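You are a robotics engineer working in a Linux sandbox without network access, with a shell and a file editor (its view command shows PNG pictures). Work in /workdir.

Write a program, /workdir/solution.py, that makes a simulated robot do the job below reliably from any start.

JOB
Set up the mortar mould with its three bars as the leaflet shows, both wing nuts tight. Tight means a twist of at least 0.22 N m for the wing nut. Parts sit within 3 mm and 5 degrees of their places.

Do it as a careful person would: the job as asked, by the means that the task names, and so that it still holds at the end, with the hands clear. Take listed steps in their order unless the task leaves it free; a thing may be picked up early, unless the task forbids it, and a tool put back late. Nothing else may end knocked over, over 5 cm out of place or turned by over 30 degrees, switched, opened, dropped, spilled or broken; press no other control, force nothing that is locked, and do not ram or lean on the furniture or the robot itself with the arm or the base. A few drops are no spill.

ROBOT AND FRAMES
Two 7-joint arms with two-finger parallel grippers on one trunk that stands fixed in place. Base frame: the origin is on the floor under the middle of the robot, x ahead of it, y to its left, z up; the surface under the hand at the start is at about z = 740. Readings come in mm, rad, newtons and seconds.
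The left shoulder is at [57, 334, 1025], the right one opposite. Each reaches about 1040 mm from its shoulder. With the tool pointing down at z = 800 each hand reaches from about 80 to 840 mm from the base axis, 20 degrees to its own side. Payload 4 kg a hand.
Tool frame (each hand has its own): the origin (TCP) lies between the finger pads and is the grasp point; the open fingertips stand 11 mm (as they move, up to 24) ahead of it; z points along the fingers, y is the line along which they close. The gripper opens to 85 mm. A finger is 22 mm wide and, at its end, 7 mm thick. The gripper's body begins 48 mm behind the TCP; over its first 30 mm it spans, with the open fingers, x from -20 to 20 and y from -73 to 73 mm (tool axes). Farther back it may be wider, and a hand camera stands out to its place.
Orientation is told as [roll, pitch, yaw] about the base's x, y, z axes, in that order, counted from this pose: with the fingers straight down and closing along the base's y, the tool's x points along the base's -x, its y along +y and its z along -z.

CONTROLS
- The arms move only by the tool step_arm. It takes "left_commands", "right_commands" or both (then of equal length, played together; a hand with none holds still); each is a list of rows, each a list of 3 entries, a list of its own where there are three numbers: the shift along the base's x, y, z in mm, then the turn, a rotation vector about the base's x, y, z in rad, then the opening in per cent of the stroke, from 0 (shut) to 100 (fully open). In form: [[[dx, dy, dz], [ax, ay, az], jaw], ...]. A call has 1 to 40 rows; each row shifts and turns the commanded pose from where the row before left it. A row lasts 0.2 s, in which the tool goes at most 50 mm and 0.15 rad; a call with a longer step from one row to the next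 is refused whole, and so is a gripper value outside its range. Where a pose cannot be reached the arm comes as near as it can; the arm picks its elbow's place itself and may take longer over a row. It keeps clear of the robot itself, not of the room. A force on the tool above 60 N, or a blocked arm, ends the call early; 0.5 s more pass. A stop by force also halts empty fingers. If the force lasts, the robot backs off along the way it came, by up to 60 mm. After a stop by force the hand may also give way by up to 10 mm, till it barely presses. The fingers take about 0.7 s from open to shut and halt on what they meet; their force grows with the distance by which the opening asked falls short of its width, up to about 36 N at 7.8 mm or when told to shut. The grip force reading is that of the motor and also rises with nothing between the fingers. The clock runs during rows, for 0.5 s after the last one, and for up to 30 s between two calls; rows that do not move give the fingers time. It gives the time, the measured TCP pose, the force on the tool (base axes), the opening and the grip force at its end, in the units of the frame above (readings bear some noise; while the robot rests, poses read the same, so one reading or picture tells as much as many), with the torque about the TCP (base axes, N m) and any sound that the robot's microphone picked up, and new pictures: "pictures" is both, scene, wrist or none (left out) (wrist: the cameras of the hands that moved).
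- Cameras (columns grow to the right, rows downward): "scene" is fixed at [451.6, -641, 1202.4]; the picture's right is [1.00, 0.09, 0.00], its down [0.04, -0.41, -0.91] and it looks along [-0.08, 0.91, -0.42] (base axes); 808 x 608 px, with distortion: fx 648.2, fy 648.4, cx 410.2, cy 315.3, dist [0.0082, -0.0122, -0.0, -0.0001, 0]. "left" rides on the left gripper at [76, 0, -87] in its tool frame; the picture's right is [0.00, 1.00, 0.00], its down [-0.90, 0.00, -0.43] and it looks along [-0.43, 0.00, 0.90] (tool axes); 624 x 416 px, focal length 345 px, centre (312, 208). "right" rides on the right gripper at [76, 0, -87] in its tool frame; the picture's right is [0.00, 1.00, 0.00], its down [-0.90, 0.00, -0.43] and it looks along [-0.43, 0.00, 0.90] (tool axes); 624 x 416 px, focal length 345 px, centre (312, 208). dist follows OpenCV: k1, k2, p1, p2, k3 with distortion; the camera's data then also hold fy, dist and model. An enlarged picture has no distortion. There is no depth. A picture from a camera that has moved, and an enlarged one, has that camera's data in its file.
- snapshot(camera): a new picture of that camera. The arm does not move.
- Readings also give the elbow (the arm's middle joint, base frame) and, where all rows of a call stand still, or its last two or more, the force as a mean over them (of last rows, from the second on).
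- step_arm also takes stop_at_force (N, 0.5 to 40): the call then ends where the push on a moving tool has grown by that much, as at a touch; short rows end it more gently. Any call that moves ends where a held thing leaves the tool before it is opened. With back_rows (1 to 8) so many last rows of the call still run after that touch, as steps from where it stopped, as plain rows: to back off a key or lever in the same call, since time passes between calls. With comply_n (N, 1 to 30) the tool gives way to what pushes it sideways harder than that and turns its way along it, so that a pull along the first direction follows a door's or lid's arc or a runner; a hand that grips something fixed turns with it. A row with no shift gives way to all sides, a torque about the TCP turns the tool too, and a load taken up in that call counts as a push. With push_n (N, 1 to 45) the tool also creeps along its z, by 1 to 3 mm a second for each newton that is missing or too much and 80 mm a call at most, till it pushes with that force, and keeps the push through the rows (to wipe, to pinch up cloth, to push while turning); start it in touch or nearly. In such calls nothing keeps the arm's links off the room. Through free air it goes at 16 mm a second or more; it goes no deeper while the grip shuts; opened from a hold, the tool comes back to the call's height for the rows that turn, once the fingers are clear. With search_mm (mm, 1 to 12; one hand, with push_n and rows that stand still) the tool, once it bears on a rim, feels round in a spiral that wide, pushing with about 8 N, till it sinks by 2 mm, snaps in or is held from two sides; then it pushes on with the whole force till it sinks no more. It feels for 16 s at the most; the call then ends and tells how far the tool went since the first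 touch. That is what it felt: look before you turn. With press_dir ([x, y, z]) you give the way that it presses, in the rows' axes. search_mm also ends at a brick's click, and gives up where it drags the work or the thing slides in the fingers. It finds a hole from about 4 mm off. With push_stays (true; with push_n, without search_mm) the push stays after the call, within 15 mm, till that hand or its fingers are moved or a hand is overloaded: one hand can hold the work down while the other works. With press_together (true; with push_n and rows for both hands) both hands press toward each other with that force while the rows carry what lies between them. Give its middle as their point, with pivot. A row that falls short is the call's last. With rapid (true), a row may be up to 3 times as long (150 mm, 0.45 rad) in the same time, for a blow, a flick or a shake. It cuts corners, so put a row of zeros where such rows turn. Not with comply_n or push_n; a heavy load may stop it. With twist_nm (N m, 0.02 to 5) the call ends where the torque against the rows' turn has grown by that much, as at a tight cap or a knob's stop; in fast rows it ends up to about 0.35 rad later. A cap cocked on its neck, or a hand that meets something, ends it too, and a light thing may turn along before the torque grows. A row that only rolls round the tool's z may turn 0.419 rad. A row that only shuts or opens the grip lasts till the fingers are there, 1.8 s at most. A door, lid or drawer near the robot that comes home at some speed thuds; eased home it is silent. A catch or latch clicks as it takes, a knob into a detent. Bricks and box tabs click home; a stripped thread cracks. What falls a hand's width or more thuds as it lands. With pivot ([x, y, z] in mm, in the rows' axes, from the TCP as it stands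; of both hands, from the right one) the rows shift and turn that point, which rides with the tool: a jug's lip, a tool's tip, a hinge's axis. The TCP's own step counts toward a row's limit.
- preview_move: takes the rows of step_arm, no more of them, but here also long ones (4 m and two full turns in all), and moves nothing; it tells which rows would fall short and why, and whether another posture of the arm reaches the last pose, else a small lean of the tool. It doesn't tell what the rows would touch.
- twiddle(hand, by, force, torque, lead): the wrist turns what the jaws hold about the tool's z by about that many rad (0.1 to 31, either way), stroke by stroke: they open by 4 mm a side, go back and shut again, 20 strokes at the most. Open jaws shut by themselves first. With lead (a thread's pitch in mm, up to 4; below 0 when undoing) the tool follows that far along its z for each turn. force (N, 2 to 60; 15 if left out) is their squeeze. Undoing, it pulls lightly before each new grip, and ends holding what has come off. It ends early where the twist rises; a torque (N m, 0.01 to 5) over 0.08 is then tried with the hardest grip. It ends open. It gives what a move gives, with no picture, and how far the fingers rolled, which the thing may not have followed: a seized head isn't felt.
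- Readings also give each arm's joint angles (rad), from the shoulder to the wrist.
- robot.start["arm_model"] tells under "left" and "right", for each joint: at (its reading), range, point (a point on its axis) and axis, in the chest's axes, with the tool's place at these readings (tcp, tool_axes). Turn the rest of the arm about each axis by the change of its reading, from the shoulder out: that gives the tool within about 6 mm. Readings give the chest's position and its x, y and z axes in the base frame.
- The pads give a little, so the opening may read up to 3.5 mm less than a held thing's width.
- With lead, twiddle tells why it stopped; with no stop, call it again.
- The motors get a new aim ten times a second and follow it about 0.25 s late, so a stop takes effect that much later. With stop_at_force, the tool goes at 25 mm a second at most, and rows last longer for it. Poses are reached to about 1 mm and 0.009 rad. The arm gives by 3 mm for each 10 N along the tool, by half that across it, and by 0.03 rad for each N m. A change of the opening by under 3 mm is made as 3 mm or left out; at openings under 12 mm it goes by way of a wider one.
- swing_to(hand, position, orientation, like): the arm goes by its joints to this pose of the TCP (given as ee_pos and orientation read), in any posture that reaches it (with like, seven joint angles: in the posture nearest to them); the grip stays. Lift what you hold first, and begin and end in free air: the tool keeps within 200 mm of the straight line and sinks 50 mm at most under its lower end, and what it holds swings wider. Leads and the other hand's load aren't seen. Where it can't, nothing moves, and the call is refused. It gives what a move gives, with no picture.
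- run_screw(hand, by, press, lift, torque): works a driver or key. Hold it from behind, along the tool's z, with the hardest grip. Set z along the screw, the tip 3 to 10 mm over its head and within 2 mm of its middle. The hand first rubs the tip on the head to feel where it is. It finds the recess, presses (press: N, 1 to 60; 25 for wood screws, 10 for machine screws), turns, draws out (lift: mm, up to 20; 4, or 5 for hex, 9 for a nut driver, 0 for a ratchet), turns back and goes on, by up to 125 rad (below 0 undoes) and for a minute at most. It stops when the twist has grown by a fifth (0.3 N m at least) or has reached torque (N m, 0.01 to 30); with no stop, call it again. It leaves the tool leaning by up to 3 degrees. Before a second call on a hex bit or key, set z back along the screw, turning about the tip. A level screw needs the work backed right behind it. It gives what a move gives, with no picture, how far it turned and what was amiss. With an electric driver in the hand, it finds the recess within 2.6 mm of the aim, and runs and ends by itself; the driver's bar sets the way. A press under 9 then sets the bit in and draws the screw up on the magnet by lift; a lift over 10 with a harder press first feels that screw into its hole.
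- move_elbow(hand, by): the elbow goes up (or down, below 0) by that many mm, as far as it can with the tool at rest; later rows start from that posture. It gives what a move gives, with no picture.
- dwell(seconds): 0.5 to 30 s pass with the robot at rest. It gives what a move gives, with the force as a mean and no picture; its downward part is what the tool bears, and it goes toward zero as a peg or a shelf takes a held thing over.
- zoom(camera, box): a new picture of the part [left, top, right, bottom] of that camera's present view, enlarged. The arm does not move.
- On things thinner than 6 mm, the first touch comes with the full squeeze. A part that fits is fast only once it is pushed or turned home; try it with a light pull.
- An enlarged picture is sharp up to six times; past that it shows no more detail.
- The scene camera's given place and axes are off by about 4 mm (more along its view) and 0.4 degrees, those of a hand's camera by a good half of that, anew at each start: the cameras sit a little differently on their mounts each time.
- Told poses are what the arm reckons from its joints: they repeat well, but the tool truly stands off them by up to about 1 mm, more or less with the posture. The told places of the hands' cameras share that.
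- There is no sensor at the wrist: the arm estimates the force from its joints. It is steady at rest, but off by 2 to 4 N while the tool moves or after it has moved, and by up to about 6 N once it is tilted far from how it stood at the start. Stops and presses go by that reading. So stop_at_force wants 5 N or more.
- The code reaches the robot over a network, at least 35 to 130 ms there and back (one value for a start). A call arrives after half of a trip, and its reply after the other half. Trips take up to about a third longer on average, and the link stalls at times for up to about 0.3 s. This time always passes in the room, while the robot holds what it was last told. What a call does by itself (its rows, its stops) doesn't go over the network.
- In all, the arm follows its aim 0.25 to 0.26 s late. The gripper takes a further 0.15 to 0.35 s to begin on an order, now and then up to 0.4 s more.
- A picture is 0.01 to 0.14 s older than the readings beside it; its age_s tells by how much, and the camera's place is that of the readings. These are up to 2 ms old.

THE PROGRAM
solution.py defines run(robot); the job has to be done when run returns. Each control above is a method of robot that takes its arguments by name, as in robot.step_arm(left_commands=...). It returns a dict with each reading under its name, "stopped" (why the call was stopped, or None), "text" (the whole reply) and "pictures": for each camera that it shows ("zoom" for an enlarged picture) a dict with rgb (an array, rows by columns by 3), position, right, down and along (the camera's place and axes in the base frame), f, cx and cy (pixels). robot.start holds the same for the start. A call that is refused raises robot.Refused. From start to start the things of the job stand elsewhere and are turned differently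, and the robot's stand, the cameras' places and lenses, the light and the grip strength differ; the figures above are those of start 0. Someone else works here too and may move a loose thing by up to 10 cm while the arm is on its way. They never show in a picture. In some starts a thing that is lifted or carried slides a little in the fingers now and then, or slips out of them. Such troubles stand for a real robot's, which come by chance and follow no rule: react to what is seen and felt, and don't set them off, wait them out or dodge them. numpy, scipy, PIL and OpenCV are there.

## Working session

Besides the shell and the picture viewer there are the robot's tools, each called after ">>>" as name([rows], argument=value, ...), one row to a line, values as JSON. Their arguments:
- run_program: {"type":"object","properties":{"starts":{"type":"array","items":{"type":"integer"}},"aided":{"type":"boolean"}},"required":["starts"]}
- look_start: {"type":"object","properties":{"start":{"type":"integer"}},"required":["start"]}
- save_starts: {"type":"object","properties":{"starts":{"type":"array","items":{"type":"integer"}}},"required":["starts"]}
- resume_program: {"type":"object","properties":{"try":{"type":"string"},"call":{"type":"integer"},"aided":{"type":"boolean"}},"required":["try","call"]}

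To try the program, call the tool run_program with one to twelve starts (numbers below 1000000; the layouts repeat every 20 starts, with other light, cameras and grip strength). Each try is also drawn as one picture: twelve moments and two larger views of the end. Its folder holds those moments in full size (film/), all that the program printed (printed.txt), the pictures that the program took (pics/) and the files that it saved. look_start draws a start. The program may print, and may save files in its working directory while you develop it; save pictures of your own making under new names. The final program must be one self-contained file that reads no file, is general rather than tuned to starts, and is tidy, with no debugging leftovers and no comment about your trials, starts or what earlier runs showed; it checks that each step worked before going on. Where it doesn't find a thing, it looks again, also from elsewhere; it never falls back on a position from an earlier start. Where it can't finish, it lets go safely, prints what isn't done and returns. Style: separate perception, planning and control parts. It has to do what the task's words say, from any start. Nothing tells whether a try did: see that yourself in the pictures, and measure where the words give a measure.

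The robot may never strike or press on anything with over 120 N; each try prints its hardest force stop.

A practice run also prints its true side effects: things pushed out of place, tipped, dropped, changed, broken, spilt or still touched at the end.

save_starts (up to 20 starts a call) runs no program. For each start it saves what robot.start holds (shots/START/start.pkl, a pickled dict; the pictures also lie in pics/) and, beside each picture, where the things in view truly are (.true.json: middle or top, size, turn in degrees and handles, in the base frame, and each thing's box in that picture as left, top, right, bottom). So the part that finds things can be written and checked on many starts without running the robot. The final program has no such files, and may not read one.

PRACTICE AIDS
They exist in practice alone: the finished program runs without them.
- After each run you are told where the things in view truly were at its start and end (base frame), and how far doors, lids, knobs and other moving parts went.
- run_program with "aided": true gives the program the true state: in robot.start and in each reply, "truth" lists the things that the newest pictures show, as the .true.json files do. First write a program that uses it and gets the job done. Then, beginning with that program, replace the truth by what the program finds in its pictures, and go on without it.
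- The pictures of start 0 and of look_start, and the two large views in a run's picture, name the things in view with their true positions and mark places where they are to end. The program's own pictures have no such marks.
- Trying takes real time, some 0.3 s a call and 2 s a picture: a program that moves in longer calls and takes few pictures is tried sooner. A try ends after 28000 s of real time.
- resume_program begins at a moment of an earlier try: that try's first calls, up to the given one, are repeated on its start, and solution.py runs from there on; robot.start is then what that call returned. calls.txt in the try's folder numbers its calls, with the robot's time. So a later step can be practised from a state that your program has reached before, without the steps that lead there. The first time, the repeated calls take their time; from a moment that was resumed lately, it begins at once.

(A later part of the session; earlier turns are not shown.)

```bash
cd /workdir && cat src/10_geometry.py src/20_shapes.py src/25_models.py
```

```text
"""Sets up the mortar mould: walls, dividers, hopper frame, bar guide, wing nuts and bars.

Lengths are in mm, angles in rad and poses are 4x4 matrices in the robot's base frame.
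"""
import itertools
from contextlib import suppress
from dataclasses import dataclass, field, replace
from functools import cached_property, lru_cache, partial

import cv2
import numpy as np
from scipy import ndimage
from scipy.spatial import ConvexHull
from scipy.spatial.transform import Rotation

# ======================================================================================
# Geometry
# ======================================================================================

X, Y, Z = np.eye(3)
DEG = np.pi / 180


def pose(position=(0, 0, 0), axes=None):
    result = np.eye(4)
    result[:3, 3] = position
    if axes is not None:
        result[:3, :3] = axes
    return result


def shift(x=0.0, y=0.0, z=0.0):
    return pose((x, y, z))


def turn(vector):
    return pose(axes=Rotation.from_rotvec(vector).as_matrix())


def level(x, y, z, yaw):
    return shift(x, y, z) @ turn(yaw * Z)


def nudges(sixes):
    """For each row, the pose of a shift (first three numbers) and a rotation vector (last three)."""
    frames = np.tile(np.eye(4), (len(sixes), 1, 1))
    frames[:, :3, :3], frames[:, :3, 3] = Rotation.from_rotvec(sixes[:, 3:]).as_matrix(), sixes[:, :3]
    return frames


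def inverse(frame):
    return pose(-frame[:3, :3].T @ frame[:3, 3], frame[:3, :3].T)


def apply(frame, points):
    return np.asarray(points, float) @ frame[:3, :3].T + frame[:3, 3]


def apply_all(frames, points):
    return points @ frames[:, :3, :3].transpose(0, 2, 1) + frames[:, None, :3, 3]


def place_of(frame):
    return frame[:3, 3].copy()


def yaw_of(frame):
    return np.arctan2(frame[1, 0], frame[0, 0])


def turn_between(first, second):
    return Rotation.from_matrix(second[:3, :3] @ first[:3, :3].T).as_rotvec()


def angle_between(first, second):
    return np.linalg.norm(turn_between(first, second))


def distance(first, second):
    return np.linalg.norm(first[:3, 3] - second[:3, 3])


def wrap(angle, period=2 * np.pi):
    return (angle + period / 2) % period - period / 2


def unit(vectors):
    vectors = np.asarray(vectors, float)
    return vectors / np.maximum(np.linalg.norm(vectors, axis=-1, keepdims=True), 1e-9)


class Solid:
    """A convex body, given by its corners."""

    def __init__(self, corners, planes=None):
        self.corners = np.asarray(corners, float)
        if planes is None:
            planes = np.unique(ConvexHull(self.corners).equations.round(5), axis=0)
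        self.planes = planes

    def moved(self, frame):
        return Solid(apply(frame, self.corners), self.planes @ inverse(frame))

    def gap(self, points):
        """How far the points are outside (a lower bound; below 0 inside)."""
        return (points @ self.planes[:, :3].T + self.planes[:, 3]).max(axis=-1)

    def entry(self, eye, points, margin=0.0):
        """The share of the way from the eye to each point that is clear of the body, grown by the margin."""
        start = self.planes[:, :3] @ eye + self.planes[:, 3] - margin
        slope = (points - eye) @ self.planes[:, :3].T
        slope[np.abs(slope) < 1e-9] = 1e-9
        cut = -start / slope
        enters = np.where(slope < 0, cut, 0.0).max(axis=1)
        leaves = np.where(slope > 0, cut, 1.0).min(axis=1)
        return np.where(enters < leaves, enters, 1.0)


def block(xs, ys, zs):
    return Solid(list(itertools.product(xs, ys, zs)))


def drum(radius, zs):
    return Solid([(radius * np.cos(angle), radius * np.sin(angle), z)
                  for angle in np.arange(12) * np.pi / 6 for z in zs])


def rectangle(half_x, half_y, x=0.0, y=0.0):
    return [(x - half_x, y - half_y), (x + half_x, y - half_y),
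            (x + half_x, y + half_y), (x - half_x, y + half_y)]


# ======================================================================================
# Models of the parts and of the gripper
# ======================================================================================


class Shape:
    """A thing's visible edges, as points along them, and the solids that it is made of.

    Each edge point has a tangent and the two faces that meet there, each as its normal and as
    the way across it to the next edge. Round flanks give an outline that depends on the view.
    """

    def __init__(self, name, spacing=3.0):
        self.name, self.spacing = name, spacing
        self.edges = np.zeros((0, 6, 3))
        self.tags = np.zeros(0, "U8")
        self.flanks, self.solids = [], []

    def _add(self, tag, *columns):
        rows = np.stack(np.broadcast_arrays(*columns), axis=1)
        self.edges = np.concatenate([self.edges, rows])
        self.tags = np.concatenate([self.tags, [tag] * len(rows)])

    def _line(self, tag, start, end, *faces):
        length = np.linalg.norm(end - start)
        count = max(2, round(length / self.spacing))
        inset = min(1.2, 0.35 * length) / length
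        along = np.linspace(inset, 1 - inset, count)[:, None]
        self._add(tag, start + along * (end - start), (end - start) / length, *faces)

    def mark(self, start, end, normal):
        """A line drawn on a face."""
        start, end = np.array(start, float), np.array(end, float)
        across = 6.0 * unit(np.cross(normal, end - start))
        self._line("mark", start, end, normal, across, normal, across)

    def prism(self, outline, low, high, tag="side", solid=True, across=6.0, frame=np.eye(4)):
        """An outline (anticlockwise round the material) drawn out along the frame's z."""
        ring = apply(frame, [(x, y, low) for x, y in outline])
        up = frame[:3, 2]
        rise = (high - low) * up
        for before, start, end in zip(np.roll(ring, 1, 0), ring, np.roll(ring, -1, 0)):
            out = unit(np.cross(end - start, up))
            self._line(tag, start + rise, end + rise, up, -across * out, out, -rise)
            self._line("foot", start, end, -up, -across * out, out, rise)
            if np.cross(start - before, end - start) @ up > 0:
                self._line("corner", start, start + rise, out, end - start,
                           unit(np.cross(start - before, up)), before - start)
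        if solid:
            self.solids.append(Solid(np.vstack([ring, ring + rise])))
        return self

    def _spokes(self, radius, frame):
        count = max(12, round(4 * np.pi * radius / self.spacing))
        angles = (np.arange(count) + 0.5) * 2 * np.pi / count
        return np.outer(np.cos(angles), frame[:3, 0]) + np.outer(np.sin(angles), frame[:3, 1])

    def hole(self, centre, radius, facing=1, tag="hole", frame=np.eye(4)):
        """The mouth of a hole in a face that looks up (1) or down (-1) the frame's z."""
        out, normal = self._spokes(radius, frame), facing * frame[:3, 2]
        self._add(tag, apply(frame, centre) + radius * out, np.cross(normal, out),
                  normal, 6.0 * out, normal, 6.0 * out)
        return self

    def rod(self, centre, low, high, radius, top_radius=None, rims=(True, True), tag="rod",
            frame=np.eye(4)):
        """A cylinder or cut cone along the frame's z, with or without its two rims as edges."""
        up = frame[:3, 2]
        ends = apply(frame, [(*centre, low), (*centre, high)])
        radii = (radius, top_radius or radius)
        corners = []
        for end, size, facing, is_edge in zip(ends, radii, (-1, 1), rims):
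            out = self._spokes(size, frame)
            if is_edge:
                self._add(tag + "rim", end + size * out, np.cross(up, out), facing * up,
                          -size * out, out, -facing * (high - low) * up)
            corners.append(end + size * self._spokes(0, frame))
        self.flanks.append((ends, radii, tag))
        self.solids.append(Solid(np.vstack(corners)))
        return self

    def outline(self, eye, pixel):
        """Points, tangents and tags of the edges that face the eye and stand clear of others.

        pixel is the angle that one pixel of the picture spans.
        """
        point, tangent, *faces = self.edges.transpose(1, 0, 2)
        reach = np.linalg.norm(eye - point, axis=1)
        sight = (eye - point) / reach[:, None]
        sideways = unit(np.cross(tangent, sight))
        seen, crowded = np.zeros(len(point), bool), np.zeros(len(point), bool)
        for normal, across in (faces[:2], faces[2:]):
            facing = np.sum(normal * sight, axis=1) > 0
            width = np.abs(np.sum(across * sideways, axis=1)) / (reach * pixel)
            seen |= facing
            crowded |= facing & (width > 0.5) & (width < 2.5)
        keep = seen & ~crowded & (np.abs(np.sum(tangent * sight, axis=1)) < 0.95)
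        points, tangents, tags = [point[keep]], [tangent[keep]], list(self.tags[keep])
        for ends, radii, tag in self.flanks:
            axis, length = unit(ends[1] - ends[0]), np.linalg.norm(ends[1] - ends[0])
            away = eye - ends[0]
            height, off_axis = away @ axis, away - (away @ axis) * axis
            spread = np.linalg.norm(off_axis)
            lean = (radii[0] + (radii[1] - radii[0]) * height / length) / max(spread, 1e-6)
            count = min(round(length / self.spacing) + 1,
                        int(length * spread / (away @ away) / pixel / 2.5))
            if abs(lean) > 0.7 or count < 1:
                continue
            along = ((np.arange(count) + 1) / (count + 1))[:, None]
            for side in (-1, 1):
                out = lean * off_axis + side * np.sqrt(1 - lean ** 2) * np.cross(axis, off_axis)
                low, high = ends + np.outer(radii, unit(out))
                points.append(low + along * (high - low))
                tangents.append(np.tile(unit(high - low), (count, 1)))
                tags += [tag] * count
        return np.vstack(points), np.vstack(tangents), np.array(tags)

    def solids_at(self, frame):
        return [solid.moved(frame) for solid in self.solids]

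    def join(self, other, frame):
        """Takes in another shape that stands at that pose."""
        edges = other.edges @ frame[:3, :3].T
        edges[:, 0] += frame[:3, 3]
        self.edges = np.concatenate([self.edges, edges])
        self.tags = np.concatenate([self.tags, other.tags])
        self.flanks += [(apply(frame, ends), radii, tag) for ends, radii, tag in other.flanks]
        self.solids += other.solids_at(frame)
        return self

    @cached_property
    def middle(self):
        return (self.skin.min(axis=0) + self.skin.max(axis=0)) / 2

    @cached_property
    def core(self):
        """Points well inside the thickest solids, which show the thing's colour from every side."""
        girths = [np.ptp(solid.corners, axis=0).min() for solid in self.solids]
        return np.vstack([0.45 * solid.corners[::1 + len(solid.corners) // 10] + 0.55 * solid.corners.mean(axis=0)
                          for solid, girth in zip(self.solids, girths) if girth > 0.6 * max(girths)])

    @cached_property
    def sketch(self):
        """Some of the edge points, each as place, tangent and the normals of the two faces there, and
        which of them lie on round flanks, where only the outline shows."""
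        sharp = self.edges[np.linspace(0, len(self.edges) - 1, 90).astype(int)][:, [0, 1, 2, 4]]
        smooth = []
        for ends, radii, _ in self.flanks:
            axis = ends[1] - ends[0]
            spokes = [turn(angle * unit(axis))[:3, :3] @ np.linalg.svd(axis[None])[2][1]
                      for angle in np.arange(16) * np.pi / 8]
            smooth += [(point + radii[0] * spokes[index], unit(axis), spokes[index - 1], spokes[index + 1])
                       for point in np.linspace(*ends, 3 + int(np.linalg.norm(axis) / 8))[1:-1]
                       for index in range(0, 16, 2)]
        rows = np.concatenate([sharp, np.reshape(smooth, (-1, 4, 3))])
        return *rows.transpose(1, 0, 2).astype(np.float32), np.arange(len(rows)) >= len(sharp)

    @cached_property
    def skin(self):
        """Points on the surface, close enough to each other to test for collisions."""
        points = [self.edges[::2, 0]] + [solid.corners for solid in self.solids]
        for ends, radii, _ in self.flanks:
            rings = np.linspace(*ends, 2 + int(np.linalg.norm(ends[1] - ends[0]) / 6))
            spokes = np.linalg.svd((ends[1] - ends[0])[None])[2][1:]
            points += [rings + side * radii[0] * spoke for spoke in spokes for side in (-1, 1)]
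        return np.vstack(points)


# A part's frame has its origin under its middle, x along its length and z up as it is built in.
PLATE_TOP, WALL_TOP, FRAME_TOP, GUIDE_TOP, STUD_TOP = 12.0, 52.0, 68.0, 80.0, 96.0
STUD_X, PIN_X, PIN_Y, PIN_TOP = 110.0, 86.0, 26.0, 24.0
GROOVES = (-72.0, -24.0, 24.0, 72.0)
BAR_HOLES = (-48.0, 0.0, 48.0)
COLLAR_LOW, COLLAR_HIGH = 58.0, 76.0
RACK_SLOTS, HOLDER_HOLES, HOLDER_FLOOR = (-66.0, -22.0, 22.0, 66.0), (-55.0, 0.0, 55.0), 6.0
WING = [(7.0, 2.6), (18.1, 8.4), (19.8, 20.3), (13.0, 21.2), (6.7, 11.2)]
BOSS_RADIUS, BOSS_HEIGHT = 8.4, 11.2
THREAD_PITCH = 1.25


def base_shape():
    shape = Shape("mould base").prism(rectangle(127.6, 49.6), 0, PLATE_TOP)
    for end in (-1, 1):
        stud = (end * STUD_X, 0)
        shape.rod(stud, PLATE_TOP, STUD_TOP - 1, 3.95, rims=(False, False), tag="stud")
        shape.rod(stud, STUD_TOP - 1, STUD_TOP, 3.9, 3.1, rims=(False, True), tag="stud")
        for side in (-1, 1):
            pin = (end * PIN_X, side * PIN_Y)
            shape.rod(pin, PLATE_TOP, PIN_TOP - 4, 3, rims=(False, False), tag="pin")
            shape.rod(pin, PIN_TOP - 4, PIN_TOP, 3, 1.75, rims=(False, True), tag="pin")
    return shape


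def wall_shape():
    """The grooves are on the side of positive y."""
    outline = [(-94, -6), (94, -6), (94, 6)]
    for x in GROOVES[::-1]:
        outline += [(x + 4.25, 6), (x + 4.25, 2), (x - 4.25, 2), (x - 4.25, 6)]
    shape = Shape("wall", 2.0).prism(outline + [(-94, 6)], 0, 40)
    for end in (-1, 1):
        shape.hole((end * PIN_X, 0, 39.8), 3.3).hole((end * PIN_X, 0, 0.2), 3.3, facing=-1)
    return shape


def frame_shape():
    half = [(98, -28), (122, -12), (122, 12), (98, 28)]
    shape = Shape("hopper frame").prism(half + [(-x, -y) for x, y in half], 0, 16, solid=False)
    shape.prism(rectangle(68, 21)[::-1], 0, 16, tag="window", solid=False)
    for end in (-1, 1):
        shape.hole((end * STUD_X, 0, 15.2), 4.5).hole((end * STUD_X, 0, 0.8), 4.5, facing=-1)
        shape.solids.append(block((-68, 68), (21 * end, 28 * end), (0, 16)))
        shape.solids.append(Solid([(end * x, y, z) for x, y in half + [(68, 28), (68, -28)]
                                   for z in (0, 15.3)]))
    return shape


def guide_shape():
    shape = Shape("bar guide").prism(rectangle(122, 9), 0, 12, solid=False)
    shape.solids.append(block((-122, 122), (-9, 9), (0, 11.3)))
    for x in (-STUD_X, *BAR_HOLES, STUD_X):
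        shape.hole((x, 0, 11.2), 4.5).hole((x, 0, 0.8), 4.5, facing=-1)
    return shape


def bar_shape(name):
    shape = Shape(name, 2.0).rod((0, 0), 0, COLLAR_LOW, 3.8, rims=(True, False), tag="shank")
    shape.rod((0, 0), COLLAR_LOW + 0.5, COLLAR_HIGH - 0.5, 8.4, tag="collar")
    return shape.rod((0, 0), COLLAR_HIGH - 0.5, 83.6, 4.0, rims=(False, True), tag="head")


def nut_shape():
    """The wings stand along x."""
    shape = Shape("wing nut", 1.5).rod((0, 0), 0.2, BOSS_HEIGHT - 0.2, BOSS_RADIUS, tag="boss")
    shape.hole((0, 0, BOSS_HEIGHT - 0.2), 4.4).hole((0, 0, 0.2), 4.4, facing=-1)
    for yaw in (0, np.pi):
        shape.prism(WING, -2.1, 2.1, tag="wing", frame=turn(yaw * Z) @ turn(90 * DEG * X))
    return shape


def rack_shape():
    shape = Shape("divider holder").prism(rectangle(90, 30), 0, 18, solid=False)
    shape.solids.append(block((-90, 90), (-30, 30), (0, 18)))
    return shape


BASE, WALL, FRAME, GUIDE, NUT = base_shape(), wall_shape(), frame_shape(), guide_shape(), nut_shape()
DIVIDER = Shape("divider", 2.0).prism(rectangle(3.85, 23.35), 0.1, 39.9)
BLACK_BAR, YELLOW_BAR = bar_shape("black bar"), bar_shape("yellow bar")
BARS = (BLACK_BAR, YELLOW_BAR)
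RACK, HOLDER = rack_shape(), Shape("bar holder").prism(rectangle(77, 26), 0, 32)

LEAFLET = Shape("leaflet", 8.0).prism([(0, 0), (193, 0), (153, 265)], -210, 210,
                                      frame=pose(axes=np.column_stack([Y, Z, X])))

FULL_OPENING = 85.0


def fingertip(opening):
    """How far the fingertips stand ahead of the TCP."""
    return np.sqrt(57.5 ** 2 - (opening / 2 - 5.6) ** 2) - 33.0


def pads_shape(opening):
    """The edges of the finger pads that the hand's own camera sees, in the tool frame."""
    shape, tip = Shape("pads", 1.5), fingertip(opening)
    for side in (-1, 1):
        face = side * opening / 2
        for y in (face + side * 1.4, face + side * 6.6):
            shape.mark((11, y, tip - 36), (11, y, tip - 4), X)
        shape.mark((-11, face, tip - 34), (-11, face, tip - 5), -side * Y)
        shape.mark((-7, face, tip), (7, face, tip), -side * Y)
    return shape


def finger_solids(opening):
    """The fingers and their links in the tool frame."""
    face, tip = opening / 2, fingertip(opening)
    sections = (
        (11.0, [(face, tip), (face + 7.5, tip), (face, tip - 38), (face + 13, tip - 24),
                (face + 14, tip - 38)]),
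        (13.5, [(face + 2, tip - 38), (face + 15, tip - 33), (face + 31, tip - 47),
                (face + 31, tip - 56), (face + 2, tip - 50)]),
        (19.5, [(face + 1.5, tip - 41), (face + 12, tip - 41), (face + 30, tip - 54),
                (min(face + 58, 70), -80), (8, -80)]))
    return [Solid([(x, side * y, z) for x in (-half, half) for y, z in section])
            for side in (-1, 1) for half, section in sections]


PALM = block((-20, 20), (-38, 38), (-100, -54))
WRIST_SOLIDS = [PALM, drum(39, (-150, -96)), drum(48, (-350, -150)),
                block((30, 102), (-24, 24), (-130, -70)), block((0, 85), (-48, 48), (-215, -155))]
```

```bash
cd /workdir && cat src/30_vision.py src/35_search.py
```

```text
# ======================================================================================
# Perception: fitting the models to the edges in a picture
# ======================================================================================


def log_colours(rgb):
    """Two tints, log(red / green) and log(blue / green), and the lightness of each pixel."""
    logs = np.log(cv2.GaussianBlur(rgb, (0, 0), 0.7) + 6)
    return np.dstack([logs[..., 0] - logs[..., 1], logs[..., 2] - logs[..., 1], logs.mean(axis=2)])


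def edge_field(image, floor):
    """Edges as vectors at twice their angle, of length 1 where they are well above the floor."""
    image = np.atleast_3d(image)
    across, down = (ndimage.correlate1d(image, (-1, 0, 1), axis) for axis in (1, 0))
    strength = np.sum(across ** 2 + down ** 2, axis=2, keepdims=True) + floor ** 2
    return np.dstack([np.sum(across ** 2 - down ** 2, axis=2),
                      np.sum(2 * across * down, axis=2)]) / strength


@dataclass
class Camera:
    """A hand's camera: its pose in the tool frame and the colour that it sees the table in."""
    lens: np.ndarray
    wood: np.ndarray = None


class View:
    """A picture of a hand's camera with its pose and the fingers that are in its way."""

    def __init__(self, picture, tool, camera, opening):
        self.rgb = np.ascontiguousarray(picture["rgb"]).astype(np.float32)
        self.tool, self.camera, self.opening = tool, camera, opening
        self.focal = picture["f"]
        self.centre = np.array([picture["cx"], picture["cy"]]) - 0.5
        self.size = np.array(self.rgb.shape[1::-1])
        self.blockers = [solid.moved(tool) for solid in finger_solids(opening) + [PALM]]

    @property
    def frame(self):
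        return self.tool @ self.camera.lens

    @cached_property
    def tints(self):
        return (log_colours(self.rgb) - self.camera.wood).astype(np.float32)

    @cached_property
    def edges(self):
        return edge_field(np.log(cv2.GaussianBlur(self.rgb, (0, 0), 1.0) + 12), 0.12).astype(np.float32)

    def pixels(self, points, frame=None):
        local = apply(inverse(self.frame if frame is None else frame), points)
        return self.centre + self.focal * local[..., :2] / np.maximum(local[..., 2:], 1.0)

    def colours(self, pixels, image=None):
        pixels = np.asarray(pixels, np.float32)
        grid = pixels.reshape(len(pixels), -1, 2)
        values = cv2.remap(self.rgb if image is None else image, grid[..., 0], grid[..., 1],
                           cv2.INTER_LINEAR, borderMode=cv2.BORDER_REPLICATE)
        return values.reshape(*pixels.shape[:-1], -1)

    def shows(self, points, solids=(), fingers=True):
        """Which points are in the picture with nothing in front of them."""
        pixels, eye = self.pixels(points), self.frame[:3, 3]
        clear = np.all((pixels > 3) & (pixels < self.size - 4), axis=1)
        for group, margin in ((self.blockers if fingers else (), 1.0), (solids, -0.25)):
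            for solid in group:
                clear[clear] = solid.entry(eye, points[clear], margin) == 1
        return clear


class Trace:
    """The edges of a shape at a pose, as a view should show them, and what it does show there."""

    STEP = 0.5
    FAINTEST = 2.0

    def __init__(self, view, shape, frame, others=()):
        self.view = view
        points, tangents, tags = shape.outline(apply(inverse(frame), view.frame[:3, 3]),
                                               1 / view.focal)
        keep = view.shows(apply(frame, points), shape.solids_at(frame) + list(others),
                          fingers=shape.name != "pads")
        self.points, self.tags = points[keep], tags[keep]
        self.pixels = view.pixels(apply(frame, self.points))
        self.along = unit(view.pixels(apply(frame, self.points + 0.1 * tangents[keep])) - self.pixels)
        self.normals = self.along[:, ::-1] * (1, -1)
        self.targets, self.weights = self.pixels, np.zeros(len(self.points))

    def merit(self, frames):
        """For each of the poses: on how many of the points the view has an edge of their slant."""
        if not len(self.points):
            return np.zeros(len(frames))
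        points = apply_all(frames, self.points)
        x, y = self.normals.T
        slant = np.column_stack([x * x - y * y, 2 * x * y])
        return np.sum(self.view.colours(self.view.pixels(points), self.view.edges) * slant, axis=(1, 2))

    def search(self, reach):
        """Finds the likeliest edge within reach (pixels) of each point."""
        if not len(self.points):
            return self
        offsets = np.arange(-reach - 1, reach + 1.01, self.STEP)
        line = self.pixels[:, None] + offsets[:, None] * self.normals[:, None]
        profile = sum(self.view.colours(line + side * self.along[:, None]) for side in (-1, 0, 1)) / 3
        change = np.linalg.norm(profile[:, 2:] - profile[:, :-2], axis=2) / np.sqrt(3)
        left, middle, right = change[:, :-2], change[:, 1:-1], change[:, 2:]
        peaks = (middle >= left) & (middle > right) & (middle > self.FAINTEST)
        merit = peaks * np.sqrt(middle) * np.exp(-0.5 * (offsets[2:-2] / (0.7 * reach)) ** 2)
        rows, best = np.arange(len(change)), merit.argmax(axis=1)
        left, middle, right = left[rows, best], middle[rows, best], right[rows, best]
        fraction = 0.5 * (left - right) / np.minimum(left - 2 * middle + right, -1e-6)
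        found = offsets[best + 2] + self.STEP * np.clip(fraction, -1, 1)
        self.targets = self.pixels + found[:, None] * self.normals
        self.weights = peaks[rows, best] * middle / (middle + 6.0)
        return self

    def misfit(self, frame, camera=None):
        pixels = self.view.pixels(apply(frame, self.points), camera)
        return np.sum((pixels - self.targets) * self.normals, axis=1)


def solve(misfit, weights, start, spread, tolerance):
    """Robust least squares for misfit(x) in pixels, with x known to within spread of zero."""
    steps = np.diag(spread * 1e-3)
    base = misfit(start)
    slopes = np.column_stack([(misfit(start + step) - base) / 1e-3 for step in steps])
    change = np.zeros(len(start))
    for width in (4 * tolerance, 2 * tolerance, tolerance, tolerance, tolerance):
        weight = weights / (1 + ((base + slopes @ change) / width) ** 2) ** 2
        normal = slopes.T @ (weight[:, None] * slopes) + np.eye(len(start))
        change = -np.linalg.solve(normal, slopes.T @ (weight * base) + start / spread)
    return start + change * spread, np.sqrt(np.diag(np.linalg.inv(normal))) * spread


ON_TABLE = np.array([5.0, 5.0, 0.3, 1e-4, 1e-4, 0.1])


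@dataclass
class Fit:
    """A fitted pose, the share of its edges that the views bear out, and how sure each number is."""
    frame: np.ndarray
    support: float
    seen: int
    doubt: np.ndarray


def fit(shape, frame, views, spread=ON_TABLE, others=(), reaches=(5, 3, 2), axes=None, trials=None):
    """Moves the shape onto the edges that the views show.

    spread tells how far it may shift along and turn about the axes (a pose; level by default).
    trials are such shifts and turns, of which the best is the one to start from.
    """
    axes = pose(place_of(frame)) if axes is None else axes
    moved = lambda six: axes @ nudges(six[None])[0] @ inverse(axes) @ frame
    six = np.zeros(6)
    if trials is not None:
        frames = axes @ nudges(trials) @ inverse(axes) @ frame
        merit = sum(Trace(view, shape, frame, others).merit(frames) for view in views)
        six = trials[np.argmax(merit * np.exp(-0.02 * np.sum((trials / spread) ** 2, axis=1)))]
    for reach in reaches:
        traces = [Trace(view, shape, moved(six), others).search(reach) for view in views]
        weights = np.concatenate([trace.weights for trace in traces])
        if len(weights) < 6:
            return Fit(frame, 0.0, len(weights), spread)
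        misfit = lambda six: np.concatenate([trace.misfit(moved(six)) for trace in traces])
        six, doubt = solve(misfit, weights, six, spread, 0.25 * reach)
    close = np.exp(-0.5 * (misfit(six) / (0.4 * reach)) ** 2)
    return Fit(moved(six), np.mean(np.clip(3 * weights - 0.6, 0, 1) * close), len(weights), doubt)


def best_of(fits):
    return max(fits, key=lambda found: found.support)


def lattice(*ranges):
    """All combinations of six numbers, each given as (half its range, its step) or as 0."""
    values = [np.arange(-span[0], span[0] + span[1] / 2, span[1]) if span else [0.0] for span in ranges]
    return np.stack(np.meshgrid(*values), axis=-1).reshape(-1, 6)


def mount_from_pads(views):
    """Corrects a camera's place on its hand by where it sees the open fingers."""
    camera, opening = views[0].camera, views[0].opening
    rgb = np.median([view.rgb for view in views], axis=0)
    picture = {"rgb": rgb, "f": views[0].focal, "cx": views[0].centre[0] + 0.5,
               "cy": views[0].centre[1] + 0.5}
    found = fit(pads_shape(opening), pose(), [View(picture, pose(), camera, opening)],
                np.array([2.5, 2.5, 4.0, 0.004, 0.004, 0.004]), axes=camera.lens, reaches=(4, 3, 2, 2),
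                trials=lattice((7.2, 0.6), (7.2, 0.6), (10.5, 1.5), 0, 0, 0))
    camera.lens = inverse(found.frame) @ camera.lens
    return found


# ======================================================================================
# Perception: finding things on the table
# ======================================================================================

# Tints are log(red / green) and log(blue / green), counted from those of the wooden table.
TINTS = {"wood": (0.0, 0.0), "grey": (-0.15, 0.26), "red": (0.76, 0.11), "blue": (-0.64, 0.72),
         "brass": (0.07, -0.33), "yellow": (0.07, -1.0)}


def wood_colour(views):
    colours = np.vstack([log_colours(view.rgb)[::4, ::4].reshape(-1, 3) for view in views])
    red, blue, light = colours.T
    woody = (red > 0.02) & (red < 0.5) & (blue < -0.15) & (blue > -0.8) & (light > 4.0)
    return np.median(colours[woody], axis=0)


def tint_share(colours, names):
    """How surely each colour is one of the named tints, from 0 to 1."""
    if names == ("white",):
        return tint_share(colours, ("grey",)) * np.clip(1 + 4 * colours[..., 2], 0, 1)
    away = {name: np.linalg.norm(colours[..., :2] - tint, axis=-1) for name, tint in TINTS.items()}
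    wanted = np.min([away[name] for name in names], axis=0)
    other = np.min([away[name] for name in away if name not in names], axis=0)
    return np.clip(0.5 + (other - wanted) / 0.25, 0, 1)


def footprint(outlines, yaw, cell, half):
    """The share of each cell of a square grid that the turned convex outlines cover."""
    fine = 4
    mask = np.zeros((fine * (2 * half + 1),) * 2, np.uint8)
    for corners in outlines:
        spots = (np.array(corners) @ turn(yaw * Z)[:2, :2].T / cell + half + 0.5) * fine - 0.5
        cv2.fillConvexPoly(mask, cv2.convexHull(np.round(spots).astype(np.int32)), 1)
    return cv2.resize(mask.astype(np.float32), None, fx=1 / fine, fy=1 / fine,
                      interpolation=cv2.INTER_AREA)


@dataclass(eq=False)
class Stance:
    """One way in which a shape rests on a level surface, and how it then looks from above."""
    shape: Shape
    tints: tuple
    height: float
    period: float = np.pi
    rest: np.ndarray = field(default_factory=pose)
    cell: float = 2.5

    @cached_property
    def outlines(self):
        return [solid.corners[:, :2] for solid in self.shape.solids_at(self.rest)]

    @cached_property
    def radius(self):
        return np.linalg.norm(np.vstack(self.outlines), axis=1).max()

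    def chart(self, views, grid):
        return plan_view(views, grid, self.tints)

    def template(self, yaw, half):
        inside = footprint(self.outlines, yaw, self.cell, half)
        around = cv2.dilate(inside, cv2.getStructuringElement(cv2.MORPH_ELLIPSE, (7, 7))) - inside
        edges = edge_field(cv2.GaussianBlur(inside, (0, 0), 0.6), 0.6)
        return np.dstack([inside / inside.sum(), around / around.sum(),
                          2 * edges / np.linalg.norm(edges, axis=2).sum()]).astype(np.float32) / 4


class BoardStance(Stance):
    """The leaning leaflet is told by the white margin at its foot, with wood in front of it."""

    outlines, apron = [rectangle(210, 8, y=10)], [rectangle(210, 8, y=-10)]

    def chart(self, views, grid):
        return np.dstack([plan_view(views, grid, tints)[..., 0] for tints in (self.tints, ("wood",))])

    def template(self, yaw, half):
        strips = np.dstack([footprint(part, yaw, self.cell, half) for part in (self.outlines, self.apron)])
        return strips / strips.sum()


def plan_view(views, grid, tints):
    """For points of a level plane: whether all views show the tints there, whether some view
    shows something else, and the edges on which the views agree."""
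    points = grid.reshape(-1, 3)
    count, share, other = np.zeros((3, *grid.shape[:2]), np.float32)
    edges = np.zeros((*grid.shape[:2], 2), np.float32)
    for view in views:
        seen = view.shows(points).reshape(count.shape)
        if not seen.any():
            continue
        colours = view.colours(view.pixels(grid), view.tints)
        here = tint_share(colours, tints)
        count += seen
        share += seen * here
        other = np.maximum(other, seen * (1 - here))
        edges += ndimage.binary_erosion(seen)[..., None] * edge_field(colours * (1, 1, 0.5), 0.15)
    votes = np.maximum(count, 1)
    return np.dstack([(2 * share - count) / votes, (2 * other - 1) * (count > 0),
                      edges / votes[..., None]]).astype(np.float32)


def level_grid(area, height, cell, border=0):
    xs, ys = (np.arange(low - border * cell, high + (border + 1) * cell, cell) for low, high in zip(*area))
    return np.dstack([*np.meshgrid(xs, ys), np.full((len(ys), len(xs)), height)])


def candidates(stance, views, area, floor, count):
    """The poses within the area (low and high corner) that match the plan view best."""
    half = int(stance.radius / stance.cell) + 5
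    grid = level_grid(area, floor + stance.height, stance.cell, half)
    chart, grid = stance.chart(views, grid), grid[half:-half, half:-half]
    steps = int(np.ceil(stance.period / min(1.6 * stance.cell / stance.radius, 12 * DEG)))
    best, best_yaw = np.full(grid.shape[:2], -9.0), 0.0
    for yaw in np.arange(steps) * stance.period / steps:
        score = cv2.matchTemplate(chart, stance.template(yaw, half), cv2.TM_CCORR)
        best, best_yaw = np.maximum(best, score), np.where(score > best, yaw, best_yaw)
    peaks = best == ndimage.maximum_filter(best, int(16 / stance.cell) | 1)
    return [(best[peaks][index], level(*grid[peaks][index, :2], floor, best_yaw[peaks][index]) @ stance.rest)
            for index in np.argsort(-best[peaks])[:count]]
```

```bash
cd /workdir && cat src/40_bench.py
```

```text
# ======================================================================================
# Perception: what stands where
# ======================================================================================

ON_SIDE = turn(90 * DEG * X)
GREY, BRASS = ("grey",), ("brass",)
LYING_NUT = shift(0, 10.6, BOSS_RADIUS) @ ON_SIDE
LYING_DIVIDER = shift(-20, 0, 3.85) @ turn(90 * DEG * Y)
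LYING_BAR = shift(-42, 0, 3.8) @ turn(85.5 * DEG * Y)
LYING_WALL = shift(0, 20, 6) @ ON_SIDE
LYING_GUIDE = shift(0, 6, 9) @ ON_SIDE


def on_end(shape):
    length, _, height = shape.skin.max(axis=0)
    return shift(-height / 2, 0, length) @ turn(90 * DEG * Y)


def likenesses(shape, frame):
    """The pose and, for a part whose top is just like its bottom, the same pose turned over."""
    if shape not in (WALL, DIVIDER, FRAME, GUIDE):
        return [frame]
    return [frame, frame @ shift(z=np.ptp(shape.skin[:, 2])) @ turn(np.pi * Y)]


LAID_OUT = [
    Stance(BASE, ("grey", "red", "blue"), PLATE_TOP),
    Stance(WALL, GREY, 40.0),
    Stance(FRAME, ("red",), 16.0),
    Stance(GUIDE, ("blue",), 12.0),
    Stance(RACK, ("grey", "brass"), 18.0),
    Stance(HOLDER, ("grey", "yellow"), 32.0),
    Stance(NUT, GREY, 9.0, 2 * np.pi, LYING_NUT, 2.0),
]
GLARE = 0.4
COLOURS = {WALL: ("grey", "wood"), NUT: GREY, BLACK_BAR: GREY, YELLOW_BAR: ("yellow", "brass"), DIVIDER: BRASS,
           FRAME: ("red",), GUIDE: ("blue",)}
BOARD = BoardStance(LEAFLET, ("white",), 0.0, 2 * np.pi, cell=5.0)
KIT = [BASE, RACK, HOLDER, FRAME, GUIDE, YELLOW_BAR] + [WALL, NUT, BLACK_BAR] * 2 + [DIVIDER] * 4
SLOTS = {DIVIDER: (RACK, RACK_SLOTS), BLACK_BAR: (HOLDER, HOLDER_HOLES), YELLOW_BAR: (HOLDER, HOLDER_HOLES)}
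WORK_AREA = ((180.0, -480.0), (950.0, 720.0))

# How far a thing may be from where it is thought to be: shifts and turns about x, y and z.
NEARBY = np.array([2.0, 2.0, 1.5, 0.002, 0.002, 0.02])
IN_SLOT = np.array([1.5, 1.5, 0.5, 0.02, 0.02, 0.03])
IN_SEAT = np.array([0.7, 0.7, 0.7, 0.003, 0.003, 0.02])
OVER_SEAT = np.array([0.7, 0.7, 8.0, 0.03, 0.03, 0.02])
ON_STUD = np.array([0.5, 0.5, 8.0, 0.01, 0.01, 0.3])
ANYHOW = np.array([3.0, 3.0, 3.0, 0.1, 0.1, 0.1])
IN_HAND = np.array([4.0, 0.3, 4.0, 0.004, 0.1, 0.004])


@dataclass(eq=False)
class Thing:
    """If it stands in a holder or in the mould, seat is its pose in that holder's frame."""
    shape: Shape
    frame: np.ndarray = None
    holder: "Thing" = None
    seat: np.ndarray = None

    @property
    def name(self):
        return self.shape.name

    def solids(self):
        return self.shape.solids_at(self.frame)

    def skin(self):
        return apply(self.frame, self.shape.skin)

    def middle(self):
        return apply(self.frame, self.shape.middle)

    def lies_on(self, other):
        """Whether some of it is right above the other thing, which is not what it stands in."""
        skin = self.skin()
        return other not in (self, self.holder) and any(
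            (solid.entry(self.middle() - 1e6 * Z, skin, -0.5) < 1).any() for solid in other.solids())

    def lift(self):
        """How far it has to rise to be clear of what it stands in."""
        sunk = self.holder.skin()[:, 2].max() - self.skin()[:, 2].min() if self.holder else 0.0
        return 15.0 + max(sunk, 0.0)


def overlap(first, second):
    """How much of the smaller of two things would be within the other, from 0 to 1."""
    def inside(one, other):
        points = apply(one.frame, np.vstack([one.shape.skin, np.tile(one.shape.core, (len(one.shape.skin) // 8, 1))]))
        return np.mean(np.min([solid.gap(points) for solid in other.solids()], axis=0) < -1.5)
    return max(inside(first, second), inside(second, first))


def squared(shape, frame):
    """A lying nut may have rolled until a wing touches; it is gripped just as if it had not."""
    if shape is not NUT or abs(frame[2, 2]) > 0.7:
        return frame
    return frame @ turn(-wrap(np.arctan2(frame[2, 0], frame[2, 1]), np.pi) * Z)


def fit_either_way(shape, frame, *arguments, **options):
    """As fit, but also tries the poses that look much the same: a wall turned round, a nut turned a little."""
    angles = {WALL: [180], NUT: [-20, -10, 10, 20]}.get(shape, [])
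    found, *others = (fit(shape, squared(shape, frame) @ turn(angle * DEG * Z), *arguments, **options)
                      for angle in (0, *angles))
    return best_of([found] + [other for other in others if other.support > found.support + 0.03])


def colour_match(thing, views, others):
    """How well the views show a part's colour where it is thought to be, from 0 to 1."""
    if thing.shape not in COLOURS:
        return 1.0
    points = apply(thing.frame, thing.shape.core)
    colours = np.vstack([view.colours(view.pixels(points), view.tints)[view.shows(points, others)]
                         for view in views])
    colours = colours[colours[:, 2] < GLARE]
    return min(1.0, 2 * tint_share(colours, COLOURS[thing.shape]).mean()) if len(colours) else 1.0


def table_top(spots):
    """A slab that reaches from the bare spots out to about the table's edges."""
    return Solid((spots[:, None] + block((-65, 65), (-65, 65), (-5, 5)).corners).reshape(-1, 3))


class Bench:
    """The things on the table whose places are known, and those that have yet to be found."""

    SURE, GONE = 0.24, 0.3

    def __init__(self):
        self.table, self.left_edge, self.spots = 740.0, 440.0, np.zeros((0, 3))
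        self.things, self.lost, self.refuted = [], [Thing(shape) for shape in KIT], []
        self.base, self.top = self.lost[0], None
        self.random = np.random.default_rng(0)

    def loose(self, shape):
        return [thing for thing in self.things if thing.shape is shape and thing.holder is not self.base]

    def next_up(self, shape):
        """The loose parts of a shape that may be taken next: first those that lie on other things."""
        parts = self.loose(shape)
        return [part for part in parts if any(map(part.lies_on, self.things))] or parts

    def mould(self, shapes):
        """The base and the parts built in on it, as far as they are of these shapes."""
        return [thing for thing in self.things
                if thing.shape in shapes and self.base in (thing, thing.holder)]

    def seated(self, shape, seat):
        """The part that is built in at the seat, if there is one."""
        return next((part for part in self.mould((shape,)) if distance(part.seat, seat) < 20), None)

    def solids(self, *without):
        return [solid for thing in self.things if thing not in without for solid in thing.solids()]

    def put(self, thing, frame, holder=None, seat=None):
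        """Notes where a thing is; what stands in it goes along."""
        thing.frame, thing.holder, thing.seat = frame, holder, seat
        if thing in self.lost:
            self.lost.remove(thing)
            self.things.append(thing)
        for other in self.things:
            if other.holder is thing:
                other.frame = frame @ other.seat

    def forget(self, thing):
        if thing in self.things:
            self.things.remove(thing)
            self.lost.append(thing)

    def revise(self, views, area):
        """Follows the things that have shifted, forgets those that are gone and looks for all that are lost."""
        for thing in [thing for thing in self.things if not thing.holder and thing.shape in KIT]:
            found = fit(thing.shape, thing.frame, views, others=self.solids(thing))
            if found.seen > len(thing.shape.edges) / 4 and found.support < self.GONE:
                self.forget(thing)
            elif found.seen > len(thing.shape.edges) / 4 and found.support > 2 * self.GONE:
                self.put(thing, self.settled(thing.shape, found.frame))
        self.accept(self.on_table(views, area), views)
        self.accept([*self.in_slots(views), *self.in_seats(views)], views)
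        self.accept(self.astray(views, area), views, 0.3)

    def wanted(self, shape):
        return [thing for thing in self.lost if thing.shape is shape]

    def on_table(self, views, area):
        """Likely places of fixtures, and of parts not seen so far, as they are laid out; each with its merit."""
        for stance in LAID_OUT:
            if any(thing.frame is None or thing.shape not in COLOURS for thing in self.wanted(stance.shape)):
                for score, frame in candidates(stance, views, area, self.table, 8):
                    found = fit_either_way(stance.shape, frame, views)
                    yield score * found.support, Thing(stance.shape, self.settled(stance.shape, found.frame))

    def astray(self, views, area):
        """Likely places of lost parts, however they lie; each with its merit."""
        shapes, solids = [shape for shape in COLOURS if self.wanted(shape)], self.solids()
        clues = [Clues(view, self.things, solids) for view in views if shapes]
        for tile in tiles(area):
            grid = level_grid(tile, self.table, 40.0).reshape(-1, 3)
            near = [clue for clue in clues if (clue.view.shows(grid) & self.is_open(grid)).mean() > 0.1]
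            ground = Ground(near, solids, self.table, tile, self.is_open) if len(near) > 1 else None
            for shape in shapes if ground else ():
                for frame in likely_poses(shape, near, ground, self.random):
                    found = fit_either_way(shape, frame, [clue.view for clue in near], ANYHOW, solids,
                                           axes=pose(apply(frame, shape.middle)))
                    votes, seen = novelty(shape, found.frame[None], near).ravel()
                    part = Thing(shape, self.settled(shape, found.frame))
                    yield 0.8 * found.support * votes / max(seen, 70) * self.is_open(part.middle()[None])[0], part

    def is_open(self, points):
        """Which of the points are over the table, and not over the leaflet."""
        points = points * (1, 1, 0) + (0, 0, self.table + 1)
        covered = [solid.gap(points) < 0 for leaflet in self.loose(LEAFLET) for solid in leaflet.solids()]
        return (self.top.gap(points) < 0) & ~np.any(covered, axis=0)

    def settled(self, shape, frame):
        """The pose, made level and brought onto the table as far as it all but is so."""
        frame = squared(shape, frame)
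        up = min(np.vstack([frame[:3, :3].T, -frame[:3, :3].T]), key=lambda axis: -axis[2])
        middle = pose(apply(frame, shape.middle))
        levelled = middle @ turn(np.cross(up, Z)) @ inverse(middle) @ frame
        if np.abs(apply(levelled - frame, shape.skin)[:, 2]).max() < 1.5:
            frame = levelled
        above = apply(frame, shape.skin)[:, 2].min() - self.table
        return shift(z=-above if above < 2 else 0) @ frame

    def in_slots(self, views):
        """Likely places of lost dividers and bars in their holders, each with its merit."""
        for shape, (kind, slots) in SLOTS.items():
            for holder, x in itertools.product(self.loose(kind) if self.wanted(shape) else (), slots):
                seat = shift(x, 0, HOLDER_FLOOR)
                found = fit(shape, holder.frame @ seat, views, IN_SLOT, holder.solids())
                yield 0.5 * found.support, Thing(shape, found.frame, holder, seat)

    def in_seats(self, views):
        """Lost parts that are seen in, or stuck over, the seats that they were meant for."""
        for part in self.lost:
            if part.holder is self.base and self.base in self.things:
                found = self.fit_over_seat(part, views)
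                yield 0.45 * found.support, Thing(part.shape, found.frame, self.base, part.seat)

    def accept(self, sightings, views, crowding=0.0):
        """Takes the best sightings for the lost things, unless they overlap others by more than crowding."""
        solids = self.solids()
        sightings = [(merit * colour_match(seen, views, solids) * self.trust(seen), seen) for merit, seen in sightings]
        for merit, seen in sorted(sightings, key=lambda pair: -pair[0]):
            wanted = self.wanted(seen.shape)
            others = [thing for thing in self.things if thing is not seen.holder and thing.holder not in self.lost]
            if merit > self.SURE and wanted and all(overlap(seen, other) <= crowding for other in others):
                self.put(wanted[0], seen.frame, seen.holder, seen.seat)

    def trust(self, seen):
        """Falls each time that a closer look has shown no such thing at that place."""
        return 0.85 ** sum(other.shape is seen.shape and np.linalg.norm(other.middle() - seen.middle()) < 10
                           for other in self.refuted)

    def map_table(self, views):
        """Notes the leaflet, which is in the hands' way, and the spots with bare wood round them."""
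        score, frame = candidates(BOARD, views, WORK_AREA, self.table, 1)[0]
        if score > 0.4:
            self.things.append(Thing(LEAFLET, frame))
        grid = level_grid(WORK_AREA, self.table, 5.0)
        bare = ndimage.binary_closing(plan_view(views, grid, ("wood",))[..., 0] > 0.3)
        room = 5.0 * ndimage.distance_transform_edt(np.pad(bare, 1))[1:-1, 1:-1]
        self.spots = grid[::6, ::6][room[::6, ::6] > 45]
        self.top = table_top(self.spots)

    def note_edge(self, view):
        """Notes how far to the left the table is seen to go; beyond it there may be anything."""
        grid = level_grid(((330, 300), (800, 900)), self.table, 5.0)
        wood = ndimage.binary_opening(plan_view([view], grid, ("wood",))[..., 0] > 0.5, np.ones((5, 9)))
        for y in grid[wood.any(axis=1), 0, 1]:
            if 0 < y - self.left_edge < 30:
                self.left_edge = y

    def follow(self, thing, view):
        """Measures a thing that is about to be picked up; tells whether it is still there."""
        found = fit_either_way(thing.shape, thing.frame, [view], IN_SLOT if thing.holder else NEARBY,
                               self.solids(thing), reaches=(6, 4, 2),
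                               trials=lattice((4.5, 1.5), (4.5, 1.5), 0, 0, 0, 0))
        if found.support < self.GONE:
            self.refuted.append(replace(thing))
            self.forget(thing)
            return False
        thing.frame = found.frame if thing.holder else self.settled(thing.shape, found.frame)
        return True

    def follow_mould(self, shapes, view, spread=NEARBY):
        """Measures the mould by its parts of these shapes; tells whether it is still there."""
        parts, whole = self.mould(shapes), Shape("mould")
        for part in parts:
            whole.join(part.shape, pose() if part is self.base else part.seat)
        flat = level(*self.base.frame[:2, 3], self.table, yaw_of(self.base.frame))
        found = fit(whole, flat, [view], spread, self.solids(*parts), reaches=(6, 3, 2))
        if found.support < self.GONE:
            self.forget(self.base)
            return False
        self.put(self.base, found.frame)
        return True

    def follow_load(self, thing, expected, view):
        """Measures a thing that may have slid between the fingers; tells whether it is seen there."""
        near, far = (fit(thing.shape, expected, [view], IN_HAND, axes=view.tool @ shift(z=12),
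                         reaches=(4, 3, 2), trials=trials)
                     for trials in (lattice((3, 0.5), 0, (2, 1), 0, (0.04, 0.02), 0),
                                    lattice((8, 1), 0, (12, 1.5), 0, (0.24, 0.03), 0)))
        found = far if far.support > near.support + 0.08 else near
        thing.frame = found.frame if found.support >= self.GONE else expected
        return found.support >= self.GONE

    def fit_over_seat(self, part, views):
        """Fits a part that is in its seat, or stuck on the way there; a nut may be turned any way."""
        def fitted(spread, rise, yaw=0):
            return fit(part.shape, self.base.frame @ part.seat @ turn(yaw * DEG * Z), views, spread,
                       self.solids(part), trials=lattice(0, 0, (rise, 1), 0, 0, 0) + rise * np.eye(6)[2])

        if part.shape is NUT:
            return best_of(fitted(ON_STUD, 10, yaw) for yaw in range(0, 180, 12))
        home, stuck = fitted(IN_SEAT, 0), fitted(OVER_SEAT, 15)
        return stuck if 0.85 * stuck.support > home.support else home

    def above_seat(self, part, view):
        """How far a part stands above its seat; None if it is not seen there."""
        found = self.fit_over_seat(part, [view])
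        if found.support < self.GONE:
            self.forget(part)
            return None
        part.frame = found.frame
        if part.shape is NUT:
            part.seat = level(*place_of(part.seat), yaw_of(inverse(self.base.frame) @ found.frame))
        return (part.skin() - apply(self.base.frame @ part.seat, part.shape.skin))[:, 2].max()
```

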